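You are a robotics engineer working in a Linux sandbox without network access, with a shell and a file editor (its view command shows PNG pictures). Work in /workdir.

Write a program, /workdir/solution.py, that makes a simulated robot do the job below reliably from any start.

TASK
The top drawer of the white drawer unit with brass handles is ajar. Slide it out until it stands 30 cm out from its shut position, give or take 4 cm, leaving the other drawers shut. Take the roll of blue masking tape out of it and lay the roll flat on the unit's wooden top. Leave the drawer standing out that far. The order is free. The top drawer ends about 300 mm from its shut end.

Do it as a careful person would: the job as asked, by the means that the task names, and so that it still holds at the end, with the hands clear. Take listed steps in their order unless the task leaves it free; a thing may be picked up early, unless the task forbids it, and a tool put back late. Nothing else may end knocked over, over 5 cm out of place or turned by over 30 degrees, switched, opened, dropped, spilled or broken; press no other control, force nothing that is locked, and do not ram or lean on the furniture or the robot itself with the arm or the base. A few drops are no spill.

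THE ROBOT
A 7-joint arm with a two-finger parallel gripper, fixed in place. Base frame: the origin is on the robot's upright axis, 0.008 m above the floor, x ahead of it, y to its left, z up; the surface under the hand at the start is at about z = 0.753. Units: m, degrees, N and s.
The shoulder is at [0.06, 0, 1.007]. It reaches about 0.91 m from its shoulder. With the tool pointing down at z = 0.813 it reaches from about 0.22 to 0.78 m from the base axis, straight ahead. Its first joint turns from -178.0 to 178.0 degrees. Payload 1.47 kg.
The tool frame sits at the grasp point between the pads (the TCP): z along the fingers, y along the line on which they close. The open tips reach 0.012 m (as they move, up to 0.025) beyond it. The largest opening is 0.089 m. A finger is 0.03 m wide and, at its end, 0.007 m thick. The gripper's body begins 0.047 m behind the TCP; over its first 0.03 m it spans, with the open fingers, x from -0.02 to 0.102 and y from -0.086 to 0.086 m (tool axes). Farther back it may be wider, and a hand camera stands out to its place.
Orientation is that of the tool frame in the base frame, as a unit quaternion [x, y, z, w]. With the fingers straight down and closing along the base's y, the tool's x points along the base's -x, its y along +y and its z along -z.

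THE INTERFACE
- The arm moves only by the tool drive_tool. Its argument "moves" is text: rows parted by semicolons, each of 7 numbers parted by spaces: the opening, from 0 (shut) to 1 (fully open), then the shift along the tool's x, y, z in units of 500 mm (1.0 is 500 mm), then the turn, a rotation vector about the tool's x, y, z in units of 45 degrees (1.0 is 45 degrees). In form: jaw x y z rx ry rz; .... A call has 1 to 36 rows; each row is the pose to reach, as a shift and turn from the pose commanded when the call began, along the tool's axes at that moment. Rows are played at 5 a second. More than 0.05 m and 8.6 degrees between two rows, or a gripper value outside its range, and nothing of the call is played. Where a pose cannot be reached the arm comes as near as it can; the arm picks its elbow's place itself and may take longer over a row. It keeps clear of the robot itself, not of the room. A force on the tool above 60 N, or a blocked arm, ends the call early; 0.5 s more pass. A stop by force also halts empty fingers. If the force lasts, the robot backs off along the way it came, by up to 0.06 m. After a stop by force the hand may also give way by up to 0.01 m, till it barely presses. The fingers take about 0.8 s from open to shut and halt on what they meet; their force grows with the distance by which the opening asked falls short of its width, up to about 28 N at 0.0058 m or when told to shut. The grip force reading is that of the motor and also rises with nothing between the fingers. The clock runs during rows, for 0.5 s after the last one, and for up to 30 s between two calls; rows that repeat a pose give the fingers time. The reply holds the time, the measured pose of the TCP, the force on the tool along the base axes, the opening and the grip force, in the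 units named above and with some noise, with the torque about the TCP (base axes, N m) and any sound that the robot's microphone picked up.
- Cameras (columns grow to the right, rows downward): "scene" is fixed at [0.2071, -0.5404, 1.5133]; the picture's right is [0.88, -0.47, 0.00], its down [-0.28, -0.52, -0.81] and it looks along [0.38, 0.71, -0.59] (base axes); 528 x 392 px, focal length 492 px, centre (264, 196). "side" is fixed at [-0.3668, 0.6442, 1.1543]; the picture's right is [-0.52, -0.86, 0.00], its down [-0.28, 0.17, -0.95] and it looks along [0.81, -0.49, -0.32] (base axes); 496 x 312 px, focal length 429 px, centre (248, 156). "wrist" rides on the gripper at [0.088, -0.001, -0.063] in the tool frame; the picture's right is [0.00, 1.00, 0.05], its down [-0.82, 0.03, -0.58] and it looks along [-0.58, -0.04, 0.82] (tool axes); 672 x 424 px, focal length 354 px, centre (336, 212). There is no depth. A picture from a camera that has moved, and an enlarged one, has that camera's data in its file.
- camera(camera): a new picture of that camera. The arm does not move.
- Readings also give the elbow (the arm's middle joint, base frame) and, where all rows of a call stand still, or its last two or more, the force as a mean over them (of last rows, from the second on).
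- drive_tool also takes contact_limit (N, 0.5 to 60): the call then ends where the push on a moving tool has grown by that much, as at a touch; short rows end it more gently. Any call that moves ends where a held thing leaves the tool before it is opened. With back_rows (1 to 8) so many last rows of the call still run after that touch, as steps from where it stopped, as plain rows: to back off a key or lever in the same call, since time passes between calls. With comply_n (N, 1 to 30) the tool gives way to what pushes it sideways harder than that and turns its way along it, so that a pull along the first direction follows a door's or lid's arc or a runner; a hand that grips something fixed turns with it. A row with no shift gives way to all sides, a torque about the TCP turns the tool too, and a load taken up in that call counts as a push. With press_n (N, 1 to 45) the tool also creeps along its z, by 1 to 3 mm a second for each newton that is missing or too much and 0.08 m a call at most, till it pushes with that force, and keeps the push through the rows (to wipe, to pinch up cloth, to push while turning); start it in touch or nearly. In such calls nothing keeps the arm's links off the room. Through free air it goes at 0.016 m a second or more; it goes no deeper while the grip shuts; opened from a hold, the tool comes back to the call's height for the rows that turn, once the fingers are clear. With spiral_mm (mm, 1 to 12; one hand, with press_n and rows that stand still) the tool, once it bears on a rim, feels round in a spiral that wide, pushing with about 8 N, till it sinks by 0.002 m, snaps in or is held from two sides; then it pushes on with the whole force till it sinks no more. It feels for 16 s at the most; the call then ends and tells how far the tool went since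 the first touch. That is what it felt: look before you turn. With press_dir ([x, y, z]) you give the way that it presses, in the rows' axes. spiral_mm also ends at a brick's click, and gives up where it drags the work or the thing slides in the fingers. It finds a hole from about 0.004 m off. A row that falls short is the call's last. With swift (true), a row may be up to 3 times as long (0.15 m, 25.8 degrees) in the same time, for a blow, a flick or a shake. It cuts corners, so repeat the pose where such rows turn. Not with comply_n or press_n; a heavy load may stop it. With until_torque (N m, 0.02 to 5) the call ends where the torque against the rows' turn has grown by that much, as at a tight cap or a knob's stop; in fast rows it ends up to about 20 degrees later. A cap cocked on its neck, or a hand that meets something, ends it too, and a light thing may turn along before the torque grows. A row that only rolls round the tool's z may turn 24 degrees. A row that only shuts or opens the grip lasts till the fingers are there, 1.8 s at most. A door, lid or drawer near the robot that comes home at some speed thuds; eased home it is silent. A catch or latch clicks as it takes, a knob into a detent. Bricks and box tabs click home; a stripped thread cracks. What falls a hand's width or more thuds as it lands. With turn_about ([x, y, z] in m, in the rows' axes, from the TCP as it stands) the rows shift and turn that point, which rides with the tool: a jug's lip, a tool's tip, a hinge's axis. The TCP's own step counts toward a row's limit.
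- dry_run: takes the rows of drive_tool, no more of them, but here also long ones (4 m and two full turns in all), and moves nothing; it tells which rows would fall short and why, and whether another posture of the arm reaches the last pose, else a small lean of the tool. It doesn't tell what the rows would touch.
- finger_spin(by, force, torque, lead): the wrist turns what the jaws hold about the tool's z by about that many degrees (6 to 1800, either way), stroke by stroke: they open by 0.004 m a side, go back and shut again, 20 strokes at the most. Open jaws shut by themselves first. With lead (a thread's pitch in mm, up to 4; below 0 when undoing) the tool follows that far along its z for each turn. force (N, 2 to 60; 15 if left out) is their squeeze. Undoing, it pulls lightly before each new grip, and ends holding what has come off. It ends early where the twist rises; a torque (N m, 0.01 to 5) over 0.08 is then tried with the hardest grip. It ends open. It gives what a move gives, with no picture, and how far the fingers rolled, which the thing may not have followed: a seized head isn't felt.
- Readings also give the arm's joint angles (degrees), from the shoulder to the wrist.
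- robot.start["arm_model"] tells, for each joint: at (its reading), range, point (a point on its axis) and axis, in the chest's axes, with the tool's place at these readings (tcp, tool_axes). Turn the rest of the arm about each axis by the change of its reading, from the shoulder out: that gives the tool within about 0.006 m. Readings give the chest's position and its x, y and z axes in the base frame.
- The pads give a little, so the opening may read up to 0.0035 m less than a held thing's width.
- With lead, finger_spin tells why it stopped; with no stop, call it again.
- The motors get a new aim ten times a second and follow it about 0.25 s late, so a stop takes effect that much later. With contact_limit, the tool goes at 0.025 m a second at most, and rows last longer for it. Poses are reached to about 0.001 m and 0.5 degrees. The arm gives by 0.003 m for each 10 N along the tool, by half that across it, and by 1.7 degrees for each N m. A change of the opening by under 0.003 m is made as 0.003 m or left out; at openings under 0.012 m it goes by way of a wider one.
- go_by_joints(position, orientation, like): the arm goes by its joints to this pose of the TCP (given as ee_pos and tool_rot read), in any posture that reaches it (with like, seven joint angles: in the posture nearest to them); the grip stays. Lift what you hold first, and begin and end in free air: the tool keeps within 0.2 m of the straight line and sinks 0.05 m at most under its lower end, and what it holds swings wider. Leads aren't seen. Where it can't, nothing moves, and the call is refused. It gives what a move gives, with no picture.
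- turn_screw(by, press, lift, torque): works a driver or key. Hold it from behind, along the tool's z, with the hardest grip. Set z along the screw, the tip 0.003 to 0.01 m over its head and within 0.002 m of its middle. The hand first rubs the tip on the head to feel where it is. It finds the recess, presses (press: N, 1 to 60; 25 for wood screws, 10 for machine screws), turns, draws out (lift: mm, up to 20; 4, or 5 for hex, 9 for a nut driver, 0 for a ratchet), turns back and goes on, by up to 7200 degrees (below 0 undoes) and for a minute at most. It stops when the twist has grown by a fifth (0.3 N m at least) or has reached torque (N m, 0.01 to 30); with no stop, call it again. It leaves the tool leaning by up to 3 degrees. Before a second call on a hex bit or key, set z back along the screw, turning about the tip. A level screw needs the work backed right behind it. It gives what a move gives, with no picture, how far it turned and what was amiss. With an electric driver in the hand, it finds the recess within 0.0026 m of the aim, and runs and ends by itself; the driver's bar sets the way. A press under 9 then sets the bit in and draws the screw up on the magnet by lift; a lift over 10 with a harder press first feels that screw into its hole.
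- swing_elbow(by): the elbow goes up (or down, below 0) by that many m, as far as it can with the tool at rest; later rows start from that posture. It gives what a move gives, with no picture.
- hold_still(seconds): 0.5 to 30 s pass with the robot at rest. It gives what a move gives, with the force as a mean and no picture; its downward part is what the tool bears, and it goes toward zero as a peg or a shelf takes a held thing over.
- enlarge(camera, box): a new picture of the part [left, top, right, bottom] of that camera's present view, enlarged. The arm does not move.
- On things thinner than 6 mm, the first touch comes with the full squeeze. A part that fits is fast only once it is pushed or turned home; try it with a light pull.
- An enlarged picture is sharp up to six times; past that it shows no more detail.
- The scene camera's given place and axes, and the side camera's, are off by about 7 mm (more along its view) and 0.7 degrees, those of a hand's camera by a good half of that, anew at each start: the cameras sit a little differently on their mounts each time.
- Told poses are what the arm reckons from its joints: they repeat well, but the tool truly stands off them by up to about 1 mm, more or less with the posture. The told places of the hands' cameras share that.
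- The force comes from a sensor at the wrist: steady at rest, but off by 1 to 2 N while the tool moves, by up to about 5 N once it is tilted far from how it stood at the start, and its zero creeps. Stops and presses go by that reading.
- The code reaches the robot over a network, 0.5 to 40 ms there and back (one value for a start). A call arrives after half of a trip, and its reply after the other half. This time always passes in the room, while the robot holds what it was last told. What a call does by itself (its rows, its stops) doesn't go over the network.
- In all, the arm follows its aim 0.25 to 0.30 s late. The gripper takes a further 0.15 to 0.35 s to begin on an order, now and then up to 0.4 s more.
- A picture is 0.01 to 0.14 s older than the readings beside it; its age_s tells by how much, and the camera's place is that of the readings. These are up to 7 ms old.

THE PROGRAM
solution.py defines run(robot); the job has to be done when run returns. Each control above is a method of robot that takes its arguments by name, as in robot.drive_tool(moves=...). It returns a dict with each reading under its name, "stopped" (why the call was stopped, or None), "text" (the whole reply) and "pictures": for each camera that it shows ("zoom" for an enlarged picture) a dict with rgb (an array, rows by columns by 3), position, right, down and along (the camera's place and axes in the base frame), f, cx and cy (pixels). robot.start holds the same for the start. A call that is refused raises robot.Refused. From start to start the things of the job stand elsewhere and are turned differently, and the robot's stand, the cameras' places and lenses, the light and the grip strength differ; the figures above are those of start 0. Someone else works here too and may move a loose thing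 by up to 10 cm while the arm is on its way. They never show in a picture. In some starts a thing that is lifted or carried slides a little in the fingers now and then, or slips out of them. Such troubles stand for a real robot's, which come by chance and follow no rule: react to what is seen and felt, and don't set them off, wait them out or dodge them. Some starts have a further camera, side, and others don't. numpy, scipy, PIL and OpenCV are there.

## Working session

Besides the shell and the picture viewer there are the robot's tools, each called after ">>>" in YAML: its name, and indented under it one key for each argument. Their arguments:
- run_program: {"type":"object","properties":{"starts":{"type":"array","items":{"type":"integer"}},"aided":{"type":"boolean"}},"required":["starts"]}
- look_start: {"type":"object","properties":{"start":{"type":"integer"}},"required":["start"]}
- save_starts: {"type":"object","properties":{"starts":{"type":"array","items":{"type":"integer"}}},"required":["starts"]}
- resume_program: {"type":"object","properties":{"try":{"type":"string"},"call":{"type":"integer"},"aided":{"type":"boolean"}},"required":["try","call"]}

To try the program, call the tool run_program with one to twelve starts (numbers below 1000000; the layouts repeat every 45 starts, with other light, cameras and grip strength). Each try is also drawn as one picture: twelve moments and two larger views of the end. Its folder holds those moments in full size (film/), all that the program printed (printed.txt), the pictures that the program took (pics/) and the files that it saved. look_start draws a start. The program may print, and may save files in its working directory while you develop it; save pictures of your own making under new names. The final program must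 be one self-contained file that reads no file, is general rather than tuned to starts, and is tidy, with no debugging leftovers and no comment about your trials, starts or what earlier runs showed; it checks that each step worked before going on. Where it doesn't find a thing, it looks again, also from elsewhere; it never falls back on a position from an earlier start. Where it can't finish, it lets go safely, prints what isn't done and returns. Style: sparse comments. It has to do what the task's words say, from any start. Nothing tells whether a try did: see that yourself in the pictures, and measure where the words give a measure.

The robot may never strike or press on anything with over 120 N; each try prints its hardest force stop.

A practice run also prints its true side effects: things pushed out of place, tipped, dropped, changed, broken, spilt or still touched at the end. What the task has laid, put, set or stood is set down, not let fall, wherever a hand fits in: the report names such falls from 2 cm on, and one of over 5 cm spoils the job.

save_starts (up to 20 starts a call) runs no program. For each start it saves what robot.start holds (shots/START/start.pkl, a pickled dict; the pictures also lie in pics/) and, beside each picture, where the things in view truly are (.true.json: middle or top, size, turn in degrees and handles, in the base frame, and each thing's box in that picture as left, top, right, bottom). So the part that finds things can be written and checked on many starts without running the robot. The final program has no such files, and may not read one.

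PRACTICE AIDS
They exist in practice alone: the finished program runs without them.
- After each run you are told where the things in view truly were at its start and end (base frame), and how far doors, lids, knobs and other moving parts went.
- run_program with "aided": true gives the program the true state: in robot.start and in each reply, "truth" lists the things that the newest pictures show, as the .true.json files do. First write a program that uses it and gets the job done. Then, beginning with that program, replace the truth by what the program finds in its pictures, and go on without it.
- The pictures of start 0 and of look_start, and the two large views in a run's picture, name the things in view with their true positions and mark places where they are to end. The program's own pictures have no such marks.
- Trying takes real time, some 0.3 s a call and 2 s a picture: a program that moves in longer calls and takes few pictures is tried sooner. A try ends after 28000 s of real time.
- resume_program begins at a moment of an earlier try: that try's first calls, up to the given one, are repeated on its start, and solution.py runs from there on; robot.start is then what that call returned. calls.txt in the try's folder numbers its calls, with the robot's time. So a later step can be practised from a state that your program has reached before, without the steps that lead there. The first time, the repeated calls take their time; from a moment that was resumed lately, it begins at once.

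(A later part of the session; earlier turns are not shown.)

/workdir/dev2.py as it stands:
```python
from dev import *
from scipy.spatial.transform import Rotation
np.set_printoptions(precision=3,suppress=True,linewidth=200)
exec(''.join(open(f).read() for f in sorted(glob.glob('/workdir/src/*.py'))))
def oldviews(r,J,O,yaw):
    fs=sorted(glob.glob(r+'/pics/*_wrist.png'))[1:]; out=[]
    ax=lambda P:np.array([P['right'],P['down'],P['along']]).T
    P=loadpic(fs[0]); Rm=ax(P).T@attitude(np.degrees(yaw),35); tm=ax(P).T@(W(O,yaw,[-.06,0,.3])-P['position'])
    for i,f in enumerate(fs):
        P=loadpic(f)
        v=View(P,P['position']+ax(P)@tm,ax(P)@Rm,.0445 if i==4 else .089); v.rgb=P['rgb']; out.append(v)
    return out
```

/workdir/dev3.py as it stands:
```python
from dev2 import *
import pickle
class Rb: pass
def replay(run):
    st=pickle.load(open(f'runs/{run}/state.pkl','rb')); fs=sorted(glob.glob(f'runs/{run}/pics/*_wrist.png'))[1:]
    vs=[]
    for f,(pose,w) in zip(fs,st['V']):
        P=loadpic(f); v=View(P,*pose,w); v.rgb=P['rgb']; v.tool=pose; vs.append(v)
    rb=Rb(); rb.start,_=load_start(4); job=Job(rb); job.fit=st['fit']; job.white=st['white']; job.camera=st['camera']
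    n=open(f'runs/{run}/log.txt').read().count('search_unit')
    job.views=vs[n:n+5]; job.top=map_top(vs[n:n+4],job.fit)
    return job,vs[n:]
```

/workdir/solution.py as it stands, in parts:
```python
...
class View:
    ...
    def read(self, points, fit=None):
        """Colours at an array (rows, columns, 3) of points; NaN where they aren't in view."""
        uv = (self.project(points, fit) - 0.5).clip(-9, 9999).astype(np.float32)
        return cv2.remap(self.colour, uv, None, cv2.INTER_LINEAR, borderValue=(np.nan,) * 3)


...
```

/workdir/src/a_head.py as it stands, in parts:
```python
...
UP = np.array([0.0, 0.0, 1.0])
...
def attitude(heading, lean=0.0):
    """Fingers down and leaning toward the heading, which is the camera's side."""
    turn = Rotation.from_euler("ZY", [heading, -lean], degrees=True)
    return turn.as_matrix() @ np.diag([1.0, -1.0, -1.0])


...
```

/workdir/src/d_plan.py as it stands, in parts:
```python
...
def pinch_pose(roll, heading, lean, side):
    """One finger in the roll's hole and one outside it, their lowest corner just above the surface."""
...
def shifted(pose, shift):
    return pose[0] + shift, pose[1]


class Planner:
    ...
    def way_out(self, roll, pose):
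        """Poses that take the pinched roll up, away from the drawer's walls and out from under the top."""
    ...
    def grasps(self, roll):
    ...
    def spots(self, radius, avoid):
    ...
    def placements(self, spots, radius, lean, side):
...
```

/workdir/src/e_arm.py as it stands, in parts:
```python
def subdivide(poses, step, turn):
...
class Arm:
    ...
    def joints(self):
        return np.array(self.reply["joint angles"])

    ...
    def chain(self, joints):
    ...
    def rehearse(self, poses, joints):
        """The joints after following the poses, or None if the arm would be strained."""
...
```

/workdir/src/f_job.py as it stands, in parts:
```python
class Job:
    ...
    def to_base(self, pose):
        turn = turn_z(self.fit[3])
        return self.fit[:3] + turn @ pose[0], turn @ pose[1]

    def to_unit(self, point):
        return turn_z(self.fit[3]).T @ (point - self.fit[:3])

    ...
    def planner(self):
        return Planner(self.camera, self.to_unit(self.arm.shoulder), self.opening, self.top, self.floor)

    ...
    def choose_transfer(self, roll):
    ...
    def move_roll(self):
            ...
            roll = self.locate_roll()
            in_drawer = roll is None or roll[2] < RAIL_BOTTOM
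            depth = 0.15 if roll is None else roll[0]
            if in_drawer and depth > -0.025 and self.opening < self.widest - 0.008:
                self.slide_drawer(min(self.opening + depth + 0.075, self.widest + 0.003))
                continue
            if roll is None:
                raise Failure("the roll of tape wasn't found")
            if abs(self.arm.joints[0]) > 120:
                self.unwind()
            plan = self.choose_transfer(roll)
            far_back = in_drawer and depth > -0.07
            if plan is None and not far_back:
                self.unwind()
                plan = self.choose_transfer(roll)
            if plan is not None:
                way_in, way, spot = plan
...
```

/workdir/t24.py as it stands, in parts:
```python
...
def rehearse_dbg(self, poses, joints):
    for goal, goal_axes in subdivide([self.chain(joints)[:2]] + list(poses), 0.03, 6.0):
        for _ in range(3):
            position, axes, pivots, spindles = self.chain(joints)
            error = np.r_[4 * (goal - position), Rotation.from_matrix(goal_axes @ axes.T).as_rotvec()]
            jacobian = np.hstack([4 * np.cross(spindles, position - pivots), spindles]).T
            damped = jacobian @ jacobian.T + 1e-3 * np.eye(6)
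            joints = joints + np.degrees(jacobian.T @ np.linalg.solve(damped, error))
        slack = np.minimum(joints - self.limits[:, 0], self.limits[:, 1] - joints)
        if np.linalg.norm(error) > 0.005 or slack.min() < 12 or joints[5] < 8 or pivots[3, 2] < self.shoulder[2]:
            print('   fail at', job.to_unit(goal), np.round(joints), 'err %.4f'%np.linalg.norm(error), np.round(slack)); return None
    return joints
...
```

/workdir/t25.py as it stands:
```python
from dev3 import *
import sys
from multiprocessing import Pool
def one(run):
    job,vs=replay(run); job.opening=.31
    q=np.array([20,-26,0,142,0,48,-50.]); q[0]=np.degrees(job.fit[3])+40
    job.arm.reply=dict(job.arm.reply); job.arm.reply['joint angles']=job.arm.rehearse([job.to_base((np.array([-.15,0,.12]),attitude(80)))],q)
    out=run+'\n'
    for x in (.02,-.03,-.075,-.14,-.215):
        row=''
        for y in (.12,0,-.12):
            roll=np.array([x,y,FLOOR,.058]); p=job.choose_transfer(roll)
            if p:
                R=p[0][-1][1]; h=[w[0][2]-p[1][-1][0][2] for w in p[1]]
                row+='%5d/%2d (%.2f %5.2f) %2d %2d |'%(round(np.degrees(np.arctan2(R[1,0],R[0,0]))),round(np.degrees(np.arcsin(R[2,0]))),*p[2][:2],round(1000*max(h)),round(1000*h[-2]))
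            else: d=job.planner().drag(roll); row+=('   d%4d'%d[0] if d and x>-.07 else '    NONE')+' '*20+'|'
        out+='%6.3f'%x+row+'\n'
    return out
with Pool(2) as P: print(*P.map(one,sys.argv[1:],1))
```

View /workdir/pics/w.png

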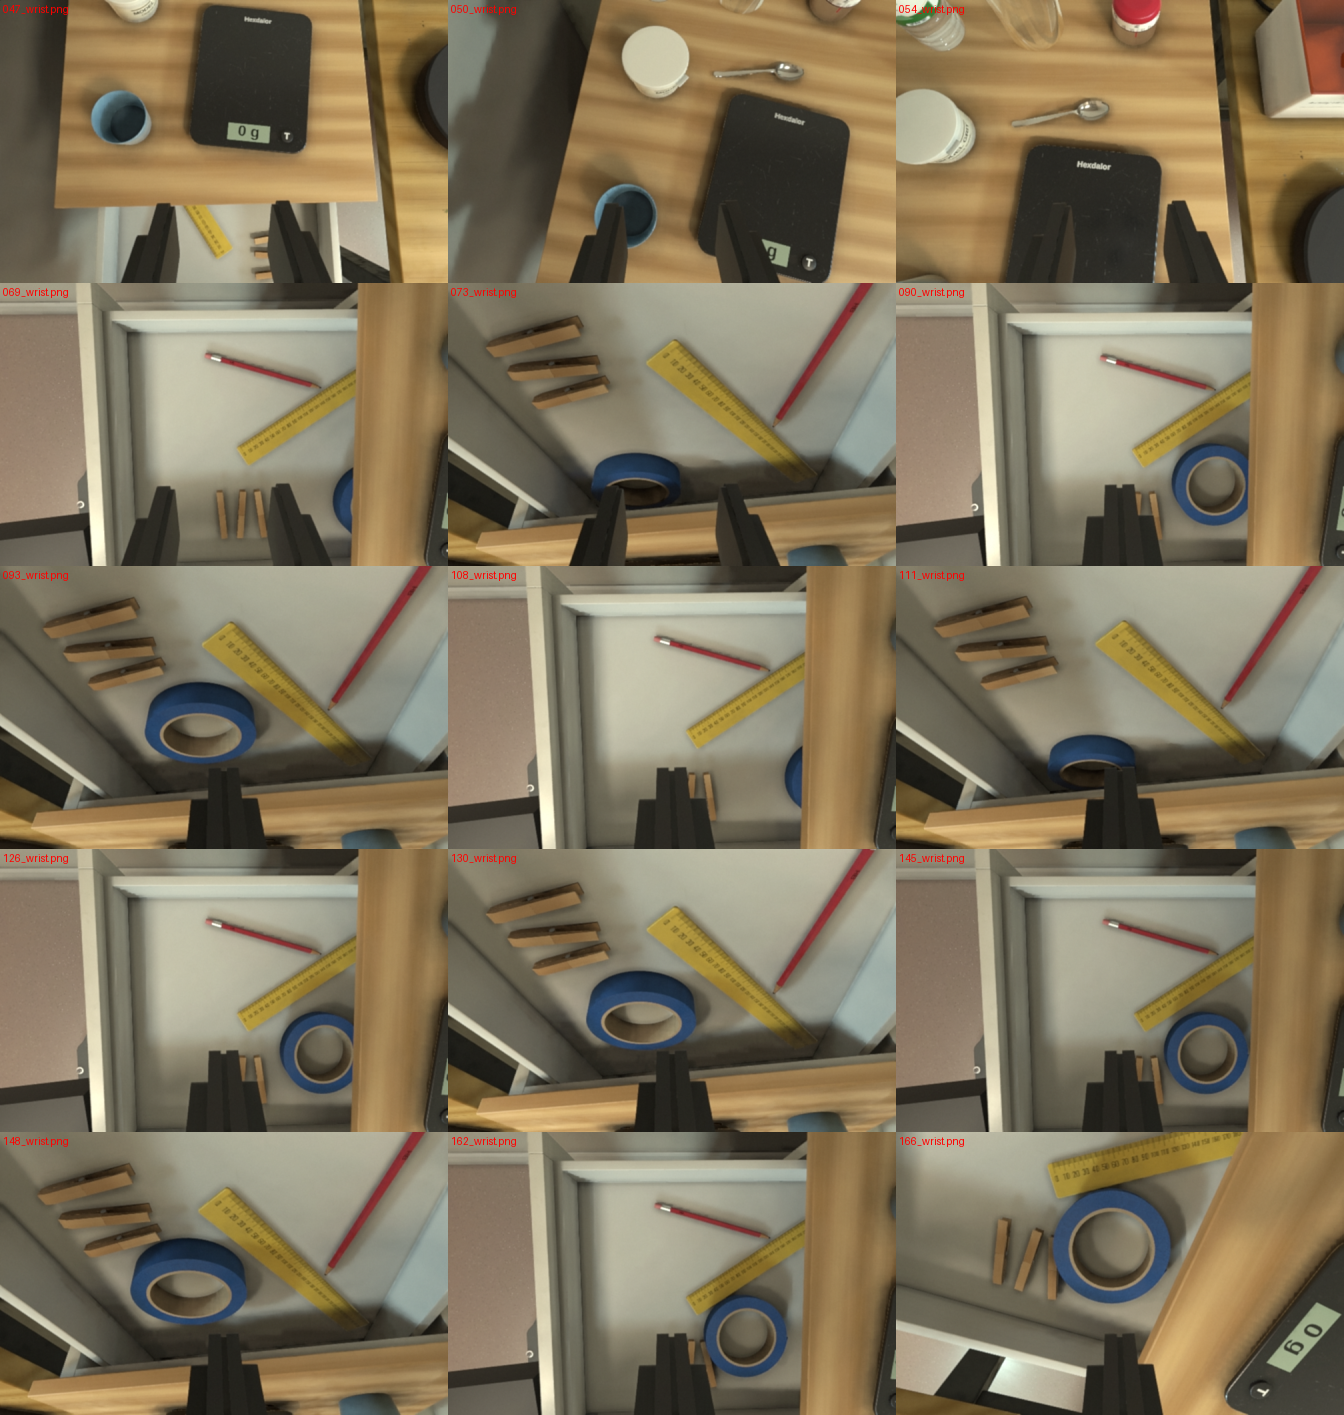

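```bash
cd /workdir && grep -B3 '^plan' runs/029_start45/log.txt | grep miss | cut -c1-100; cat > t30.py <<'E'
from dev3 import *
import sys
job,vs=replay('029_start45'); job.opening=.337
q=np.array([20,-26,0,142,0,48,-50.]); q[0]=np.degrees(job.fit[3])+40
job.arm.reply=dict(job.arm.reply); job.arm.reply['joint angles']=job.arm.rehearse([job.to_base((np.array([-.15,0,.12]),attitude(80)))],q)
print(job.arm.joints)
def dbg(self, poses, joints):
    for goal, goal_axes in subdivide([self.chain(joints)[:2]] + list(poses), 0.03, 6.0):
        for _ in range(3):
            position, axes, pivots, spindles = self.chain(joints)
            error = np.r_[4 * (goal - position), Rotation.from_matrix(goal_axes @ axes.T).as_rotvec()]
            jacobian = np.hstack([4 * np.cross(spindles, position - pivots), spindles]).T
            damped = jacobian @ jacobian.T + 1e-3 * np.eye(6)
            joints = joints + np.degrees(jacobian.T @ np.linalg.solve(damped, error))
        slack = np.minimum(joints - self.limits[:, 0], self.limits[:, 1] - joints)
        if np.linalg.norm(error) > 0.005 or slack.min() < 12 or joints[5] < 8 or pivots[3, 2] < self.shoulder[2]:
            print('   fail at', np.round(job.to_unit(goal),3), np.round(joints), 'err %.4f'%np.linalg.norm(error)); return None
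    return joints
P=job.planner()
for roll in ([-0.014,-0.048,-0.105,0.06],[-0.03,-0.053,-0.105,0.06]):
    roll=np.array(roll); g=P.grasps(roll); print([x[1:] for x in g])
    S=P.spots(.06,[]); print(len(S[0]),{(l,s):len(P.placements(S,.06,l,s)) for l in (0,20,35,45) for s in (-1,1)})
    print(job.choose_transfer(roll) is not None)
    for s_,*grasp in g:
        pose=pinch_pose(roll,*grasp); way_in=P.way_out(roll,pose)[::-1]+[pose]
        way=[shifted(way_in[0], max(0.0, 0.12 - way_in[0][0][2]) * UP)] + way_in
        print(grasp,end=''); r=dbg(job.arm,map(job.to_base,way),job.arm.joints)
        if r is not None: print(' ok',np.round(r))
E
python t30.py
```

```text
    96.1 [-0.15   0.001  0.119] miss 1 [-97   6 140 135  -5  49 -28] F [-0.5, -0.1, 0.2] w 0.0398   
    143.5 [-0.15   0.     0.121] miss 1 [-103    5  146  135   -4   49  -28] F [-0.5, 0.3, 0.2] w 0.
    185.5 [-0.149  0.001  0.12 ] miss 1 [-102    5  145  135   -4   50  -29] F [-0.1, 0.1, 0.1] w 0.
    232.2 [-0.15  0.    0.12] miss 1 [-96   6 139 135  -5  49 -28] F [0.0, -0.2, 0.3] w 0.0   
    280.7 [-0.151  0.     0.12 ] miss 1 [-97   6 140 136  -5  49 -27] F [-0.4, 0.5, 0.0] w 0.0   
[ 35.441  -4.422   7.313 135.39    0.743  49.    -32.115]
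[(40, 35, 1), (30, 35, 1), (20, 35, 1), (10, 35, 1), (0, 35, 1), (-10, 35, -1), (-20, 35, -1), (-30, 35, -1), (-40, 35, -1), (0, 35, -1), (0, 20, -1), (50, 35, 1), (0, 20, 1), (-10, 35, 1), (10, 20, 1), (-10, 20, -1), (-50, 35, -1), (20, 20, 1), (30, 20, 1), (-20, 20, -1), (-30, 20, -1), (10, 35, -1), (40, 20, 1), (40, 45, 1), (30, 45, 1), (50, 45, 1), (20, 45, 1), (10, 45, 1), (0, 45, 1), (-10, 45, -1), (-10, 45, 1), (-20, 45, -1), (-30, 45, -1), (-40, 20, -1), (60, 35, 1), (-40, 45, -1), (-50, 45, -1), (0, 45, -1), (60, 45, 1), (10, 45, -1), (-20, 45, 1)]
65 {(0, -1): 12, (0, 1): 14, (20, -1): 11, (20, 1): 12, (35, -1): 10, (35, 1): 14, (45, -1): 8, (45, 1): 9}
True
[40, 35, 1]   fail at [-0.117 -0.015  0.12 ] [ 30. -14.  10. 160.   9.   2.  -7.] err 0.0002
[30, 35, 1]   fail at [-0.114 -0.01   0.12 ] [ 21. -13.  18. 157.  -8.   7.  14.] err 0.0002
[20, 35, 1]   fail at [-0.104 -0.007  0.12 ] [  5. -13.  32. 154. -35.   8.  52.] err 0.0002
[10, 35, 1] ok [   1.   37.   32.  128. -120.   33.  132.]
[0, 35, 1] ok [  13.   35.   22.  126. -108.   33.  136.]
[-10, 35, -1]   fail at [-0.092 -0.092  0.038] [-41.  -2.  74. 152. -81.  24. 125.] err 0.0078
[-20, 35, -1] ok [  -7.   35.   39.  135. -104.   48.  144.]
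[-30, 35, -1] ok [  4.  33.  31. 132. -92.  47. 148.]
[-40, 35, -1] ok [ 13.  33.  25. 129. -80.  49. 150.]
[0, 35, -1]   fail at [-0.085 -0.094  0.093] [-23. -21.  53. 160. -42.   6.  79.] err 0.0017
[0, 20, -1] ok [  7.  30.  10. 132. -90.  12. 109.]
[50, 35, 1]   fail at [-0.121 -0.021  0.12 ] [ 42. -15.  -1. 160.  27.   5. -33.] err 0.0005
[0, 20, 1] ok [ 28.  34.   1. 124. -66.  13.  98.]
[-10, 35, 1] ok [ 21.  36.  16. 123. -96.  35. 137.]
[10, 20, 1]   fail at [-0.026 -0.004 -0.072] [ 28.  33.  -1. 126. -72.   8.  94.] err 0.0000
[-10, 20, -1] ok [  7.  29.  13. 133. -84.  17. 115.]
[-50, 35, -1] ok [ 19.  34.  21. 125. -69.  51. 152.]
[20, 20, 1]   fail at [-0.098 -0.007 -0.017] [ 29.  17.   3. 141. -68.   7.  84.] err 0.0002
[30, 20, 1]   fail at [-0.105 -0.011  0.038] [ 22.   5.  12. 150. -34.   7.  42.] err 0.0010
[-20, 20, -1] ok [ 10.  29.  14. 133. -78.  22. 121.]
[-30, 20, -1] ok [ 13.  29.  14. 132. -70.  25. 126.]
[10, 35, -1]   fail at [-0.082 -0.087  0.12 ] [ -1. -20.  30. 162. -23.   6.  42.] err 0.0001
[40, 20, 1]   fail at [-0.111 -0.016  0.038] [ 26.   3.   9. 153. -13.   4.  14.] err 0.0010
[40, 45, 1]   fail at [-0.124 -0.012  0.12 ] [ 37. -14.   5. 161.  16.   2. -21.] err 0.0001
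[30, 45, 1]   fail at [-0.121 -0.008  0.12 ] [ 25. -14.  16. 159.  -2.   4.   1.] err 0.0003
[50, 45, 1]   fail at [-0.128 -0.016  0.12 ] [ 44. -16.  -2. 159.  29.   7. -41.] err 0.0007
[20, 45, 1]   fail at [-0.115 -0.005  0.12 ] [ 11. -14.  27. 157. -23.   4.  28.] err 0.0005
[10, 45, 1]   fail at [-0.105 -0.003  0.12 ] [ -5. -14.  42. 153. -52.   7.  69.] err 0.0002
[0, 45, 1] ok [   5.   40.   35.  129. -120.   51.  145.]
[-10, 45, -1]   fail at [-0.093 -0.092  0.093] [-31. -34.  71. 161. -43.   8. 101.] err 0.0004
[-10, 45, 1] ok [  17.   39.   26.  125. -108.   50.  147.]
[-20, 45, -1]   fail at [-0.1   -0.089  0.038] [-58. -13. 102. 151. -73.  31. 138.] err 0.0267
[-30, 45, -1] ok [  2.  40.  39. 132. -99.  65. 155.]
[-40, 20, -1] ok [ 16.  29.  13. 131. -63.  29. 131.]
[60, 35, 1]   fail at [-0.121 -0.031  0.12 ] [ 57. -17. -16. 160.  52.   4. -65.] err 0.0018
[-40, 45, -1] ok [ 13.  39.  31. 127. -86.  63. 157.]
[-50, 45, -1] ok [ 21.  40.  25. 122. -74.  64. 158.]
[0, 45, -1]   fail at [-0.102 -0.069  0.12 ] [ -1. -23.  35. 162. -29.   7.  46.] err 0.0001
[60, 45, 1]   fail at [-0.127 -0.024  0.12 ] [ 58. -17. -16. 160.  54.   5. -70.] err 0.0016
[10, 45, -1]   fail at [-0.103 -0.06   0.12 ] [ 14. -19.  20. 162. -15.   8.  17.] err 0.0002
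[-20, 45, 1] ok [ 24.  40.  20. 120. -95.  52. 147.]
[(40, 35, 1), (30, 35, 1), (50, 35, 1), (20, 35, 1), (60, 35, 1), (10, 35, 1), (0, 35, 1), (-10, 35, 1), (-20, 35, -1), (50, 20, 1), (70, 35, 1), (-30, 35, -1), (40, 20, 1), (-40, 35, -1), (-10, 35, -1), (-50, 35, -1), (30, 20, 1), (20, 20, 1), (60, 20, 1), (10, 20, 1), (0, 20, 1), (-10, 20, -1), (-20, 20, -1), (-30, 20, -1), (-40, 20, -1), (-50, 20, -1), (-10, 20, 1), (-20, 35, 1), (70, 20, 1), (0, 20, -1), (80, 35, 1), (0, 35, -1), (40, 45, 1), (30, 45, 1), (10, 20, -1), (50, 45, 1), (20, 45, 1), (60, 45, 1), (80, 20, 1), (10, 45, 1), (70, 45, 1), (0, 45, 1), (-10, 45, 1), (-20, 45, -1), (-20, 45, 1), (-30, 45, -1), (-40, 45, -1), (-10, 45, -1), (-50, 45, -1), (80, 45, 1), (0, 45, -1)]
65 {(0, -1): 12, (0, 1): 14, (20, -1): 11, (20, 1): 12, (35, -1): 10, (35, 1): 14, (45, -1): 8, (45, 1): 9}
True
[40, 35, 1]   fail at [-0.117 -0.02   0.12 ] [ 31. -15.  10. 161.  10.   3.  -8.] err 0.0001
[30, 35, 1]   fail at [-0.114 -0.014  0.12 ] [ 22. -14.  17. 158.  -7.   7.  12.] err 0.0002
[50, 35, 1]   fail at [-0.121 -0.025  0.12 ] [ 42. -16.  -2. 160.  27.   6. -34.] err 0.0005
[20, 35, 1]   fail at [-0.104 -0.011  0.12 ] [  4. -14.  32. 155. -33.   7.  50.] err 0.0002
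[60, 35, 1]   fail at [-0.121 -0.036  0.12 ] [ 57. -18. -16. 161.  51.   4. -65.] err 0.0017
[10, 35, 1] ok [  -1.   37.   35.  132. -121.   35.  134.]
[0, 35, 1] ok [  12.   34.   24.  129. -109.   34.  138.]
[-10, 35, 1] ok [ 20.  34.  18. 126. -97.  36. 139.]
[-20, 35, -1] ok [ -10.   35.   42.  138. -105.   49.  146.]
[50, 20, 1]   fail at [-0.116 -0.027  0.038] [ 35.   1.   4. 155.  21.   4. -26.] err 0.0007
[70, 35, 1] ok [  61.   30.  -32.  139.  121.   36. -143.]
[-30, 35, -1] ok [  3.  32.  33. 135. -92.  48. 150.]
[40, 20, 1]   fail at [-0.111 -0.021  0.038] [ 26.   2.   9. 154. -11.   4.  12.] err 0.0010
[-40, 35, -1] ok [ 12.  32.  27. 132. -80.  49. 152.]
[-10, 35, -1]   fail at [-0.092 -0.097  0.038] [-50.  -9.  82. 153. -78.  17. 123.] err 0.0076
[-50, 35, -1] ok [ 19.  33.  22. 128. -69.  51. 154.]
[30, 20, 1]   fail at [-0.105 -0.016  0.038] [ 21.   4.  12. 150. -33.   7.  41.] err 0.0012
[20, 20, 1]   fail at [-0.098 -0.012 -0.017] [ 27.  17.   3. 142. -70.   7.  85.] err 0.0002
[60, 20, 1]   fail at [-0.12  -0.034  0.038] [ 42.   0.  -2. 154.  38.   8. -52.] err 0.0010
[10, 20, 1]   fail at [-0.042 -0.009 -0.072] [ 29.  32.  -1. 128. -77.   8.  99.] err 0.0000
[0, 20, 1] ok [ 29.  32.   1. 127. -69.  13. 103.]
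[-10, 20, -1] ok [  6.  28.  14. 135. -88.  18. 119.]
[-20, 20, -1] ok [  9.  27.  15. 136. -81.  21. 124.]
[-30, 20, -1] ok [ 12.  27.  15. 135. -73.  25. 129.]
[-40, 20, -1] ok [ 15.  27.  14. 134. -65.  28. 133.]
[-50, 20, -1] ok [ 18.  28.  13. 132. -57.  32. 138.]
[-10, 20, 1] ok [ 30.  33.   2. 125. -62.  17. 106.]
[-20, 35, 1] ok [ 26.  35.  14. 122. -86.  38. 139.]
[70, 20, 1]   fail at [-0.122 -0.042 -0.017] [ 42.  12.  -1. 148.  76.   8. -97.] err 0.0002
[0, 20, -1] ok [  6.  28.  12. 134. -94.  13. 113.]
[80, 35, 1] ok [  51.   29.  -26.  138.  109.   37. -147.]
[0, 35, -1]   fail at [-0.085 -0.099  0.093] [-23. -22.  53. 161. -39.   5.  76.] err 0.0018
[40, 45, 1]   fail at [-0.124 -0.016  0.12 ] [ 37. -15.   5. 161.  16.   2. -21.] err 0.0002
[30, 45, 1]   fail at [-0.121 -0.011  0.12 ] [ 25. -15.  15. 160.  -1.   4.   0.] err 0.0003
[10, 20, -1]   fail at [-0.075 -0.099  0.011] [  4.   7.  15. 151. -63.   8.  76.] err 0.0009
[50, 45, 1]   fail at [-0.128 -0.019  0.12 ] [ 44. -16.  -2. 160.  29.   7. -41.] err 0.0007
[20, 45, 1]   fail at [-0.115 -0.009  0.12 ] [ 11. -14.  27. 158. -21.   4.  26.] err 0.0005
[60, 45, 1]   fail at [-0.127 -0.028  0.12 ] [ 58. -18. -16. 160.  53.   5. -70.] err 0.0015
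[80, 20, 1] ok [  36.   27.   -3.  136.   81.   14. -120.]
[10, 45, 1]   fail at [-0.105 -0.007  0.12 ] [ -6. -15.  43. 154. -50.   6.  67.] err 0.0002
[70, 45, 1] ok [  62.   34.  -37.  143.  129.   52. -153.]
[0, 45, 1] ok [   3.   40.   37.  132. -121.   53.  146.]
[-10, 45, 1] ok [  16.   38.   27.  127. -108.   52.  149.]
[-20, 45, -1]   fail at [-0.1   -0.094 -0.044] [-72. -43. 117. 147. -75.   7. 155.] err 0.0004
[-20, 45, 1] ok [ 23.  39.  21. 122. -96.  53. 149.]
[-30, 45, -1] ok [  0.  40.  42. 135. -99.  66. 157.]
[-40, 45, -1] ok [ 12.  38.  32. 130. -86.  64. 159.]
[-10, 45, -1]   fail at [-0.093 -0.097  0.093] [-31. -35.  71. 162. -40.   7.  98.] err 0.0004
[-50, 45, -1] ok [ 20.  39.  26. 124. -74.  65. 160.]
[80, 45, 1] ok [  52.   33.  -32.  140.  116.   53. -156.]
[0, 45, -1]   fail at [-0.102 -0.072  0.12 ] [ -1. -23.  34. 163. -27.   7.  44.] err 0.0001
```

```bash
cd /workdir && python - <<'E'
s=open('src/f_job.py').read()
s=s.replace("if abs(self.arm.joints[0]) > 120:","if np.abs(self.arm.joints[:3]).max() > 90:")
open('src/f_job.py','w').write(s)
E
export OMP_NUM_THREADS=1 OPENBLAS_NUM_THREADS=1; python t25.py 029_start45 029_start58 && cat src/*.py trace.py > solution.py && python -c "import ast;ast.parse(open('/workdir/solution.py').read())"
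```

```text
029_start45
 0.020    0/45 (0.38 -0.17) 95 55 |   d -10                    |   d -10                    |
-0.030   10/35 (0.38 -0.16) 95 95 |   10/35 (0.38 -0.16) 55 55 |    0/35 (0.38 -0.17) 55 55 |
-0.075   20/35 (0.38 -0.16) 95 95 |  -10/35 (0.38 -0.16) 55 55 |  -10/35 (0.38 -0.17) 55 55 |
-0.140   30/35 (0.38 -0.16) 95 95 |   70/35 (0.38 -0.16) 55 55 |  -20/35 (0.38 -0.17) 55 55 |
-0.215   90/35 (0.38 -0.16) 95 55 |   80/35 (0.38 -0.16) 55 55 |   90/20 (0.36 -0.16) 55 55 |
 029_start58
 0.020   d  -5                    |   d -10                    |   d -10                    |
-0.030  -40/20 (0.21  0.16) 95 95 |  -50/20 (0.21  0.16) 95 95 |   d -10                    |
-0.075  -10/20 (0.21  0.16) 95 95 |  -20/20 (0.21  0.16) 95 95 |   80/20 (0.21  0.16) 95 95 |
-0.140   20/20 (0.21  0.16) 95 95 |   60/20 (0.21  0.16) 95 95 |   90/20 (0.21  0.16) 95 95 |
-0.215   90/20 (0.21  0.16) 95 95 |   80/20 (0.21  0.16) 95 95 |  100/20 (0.21  0.16) 95 95 |
```

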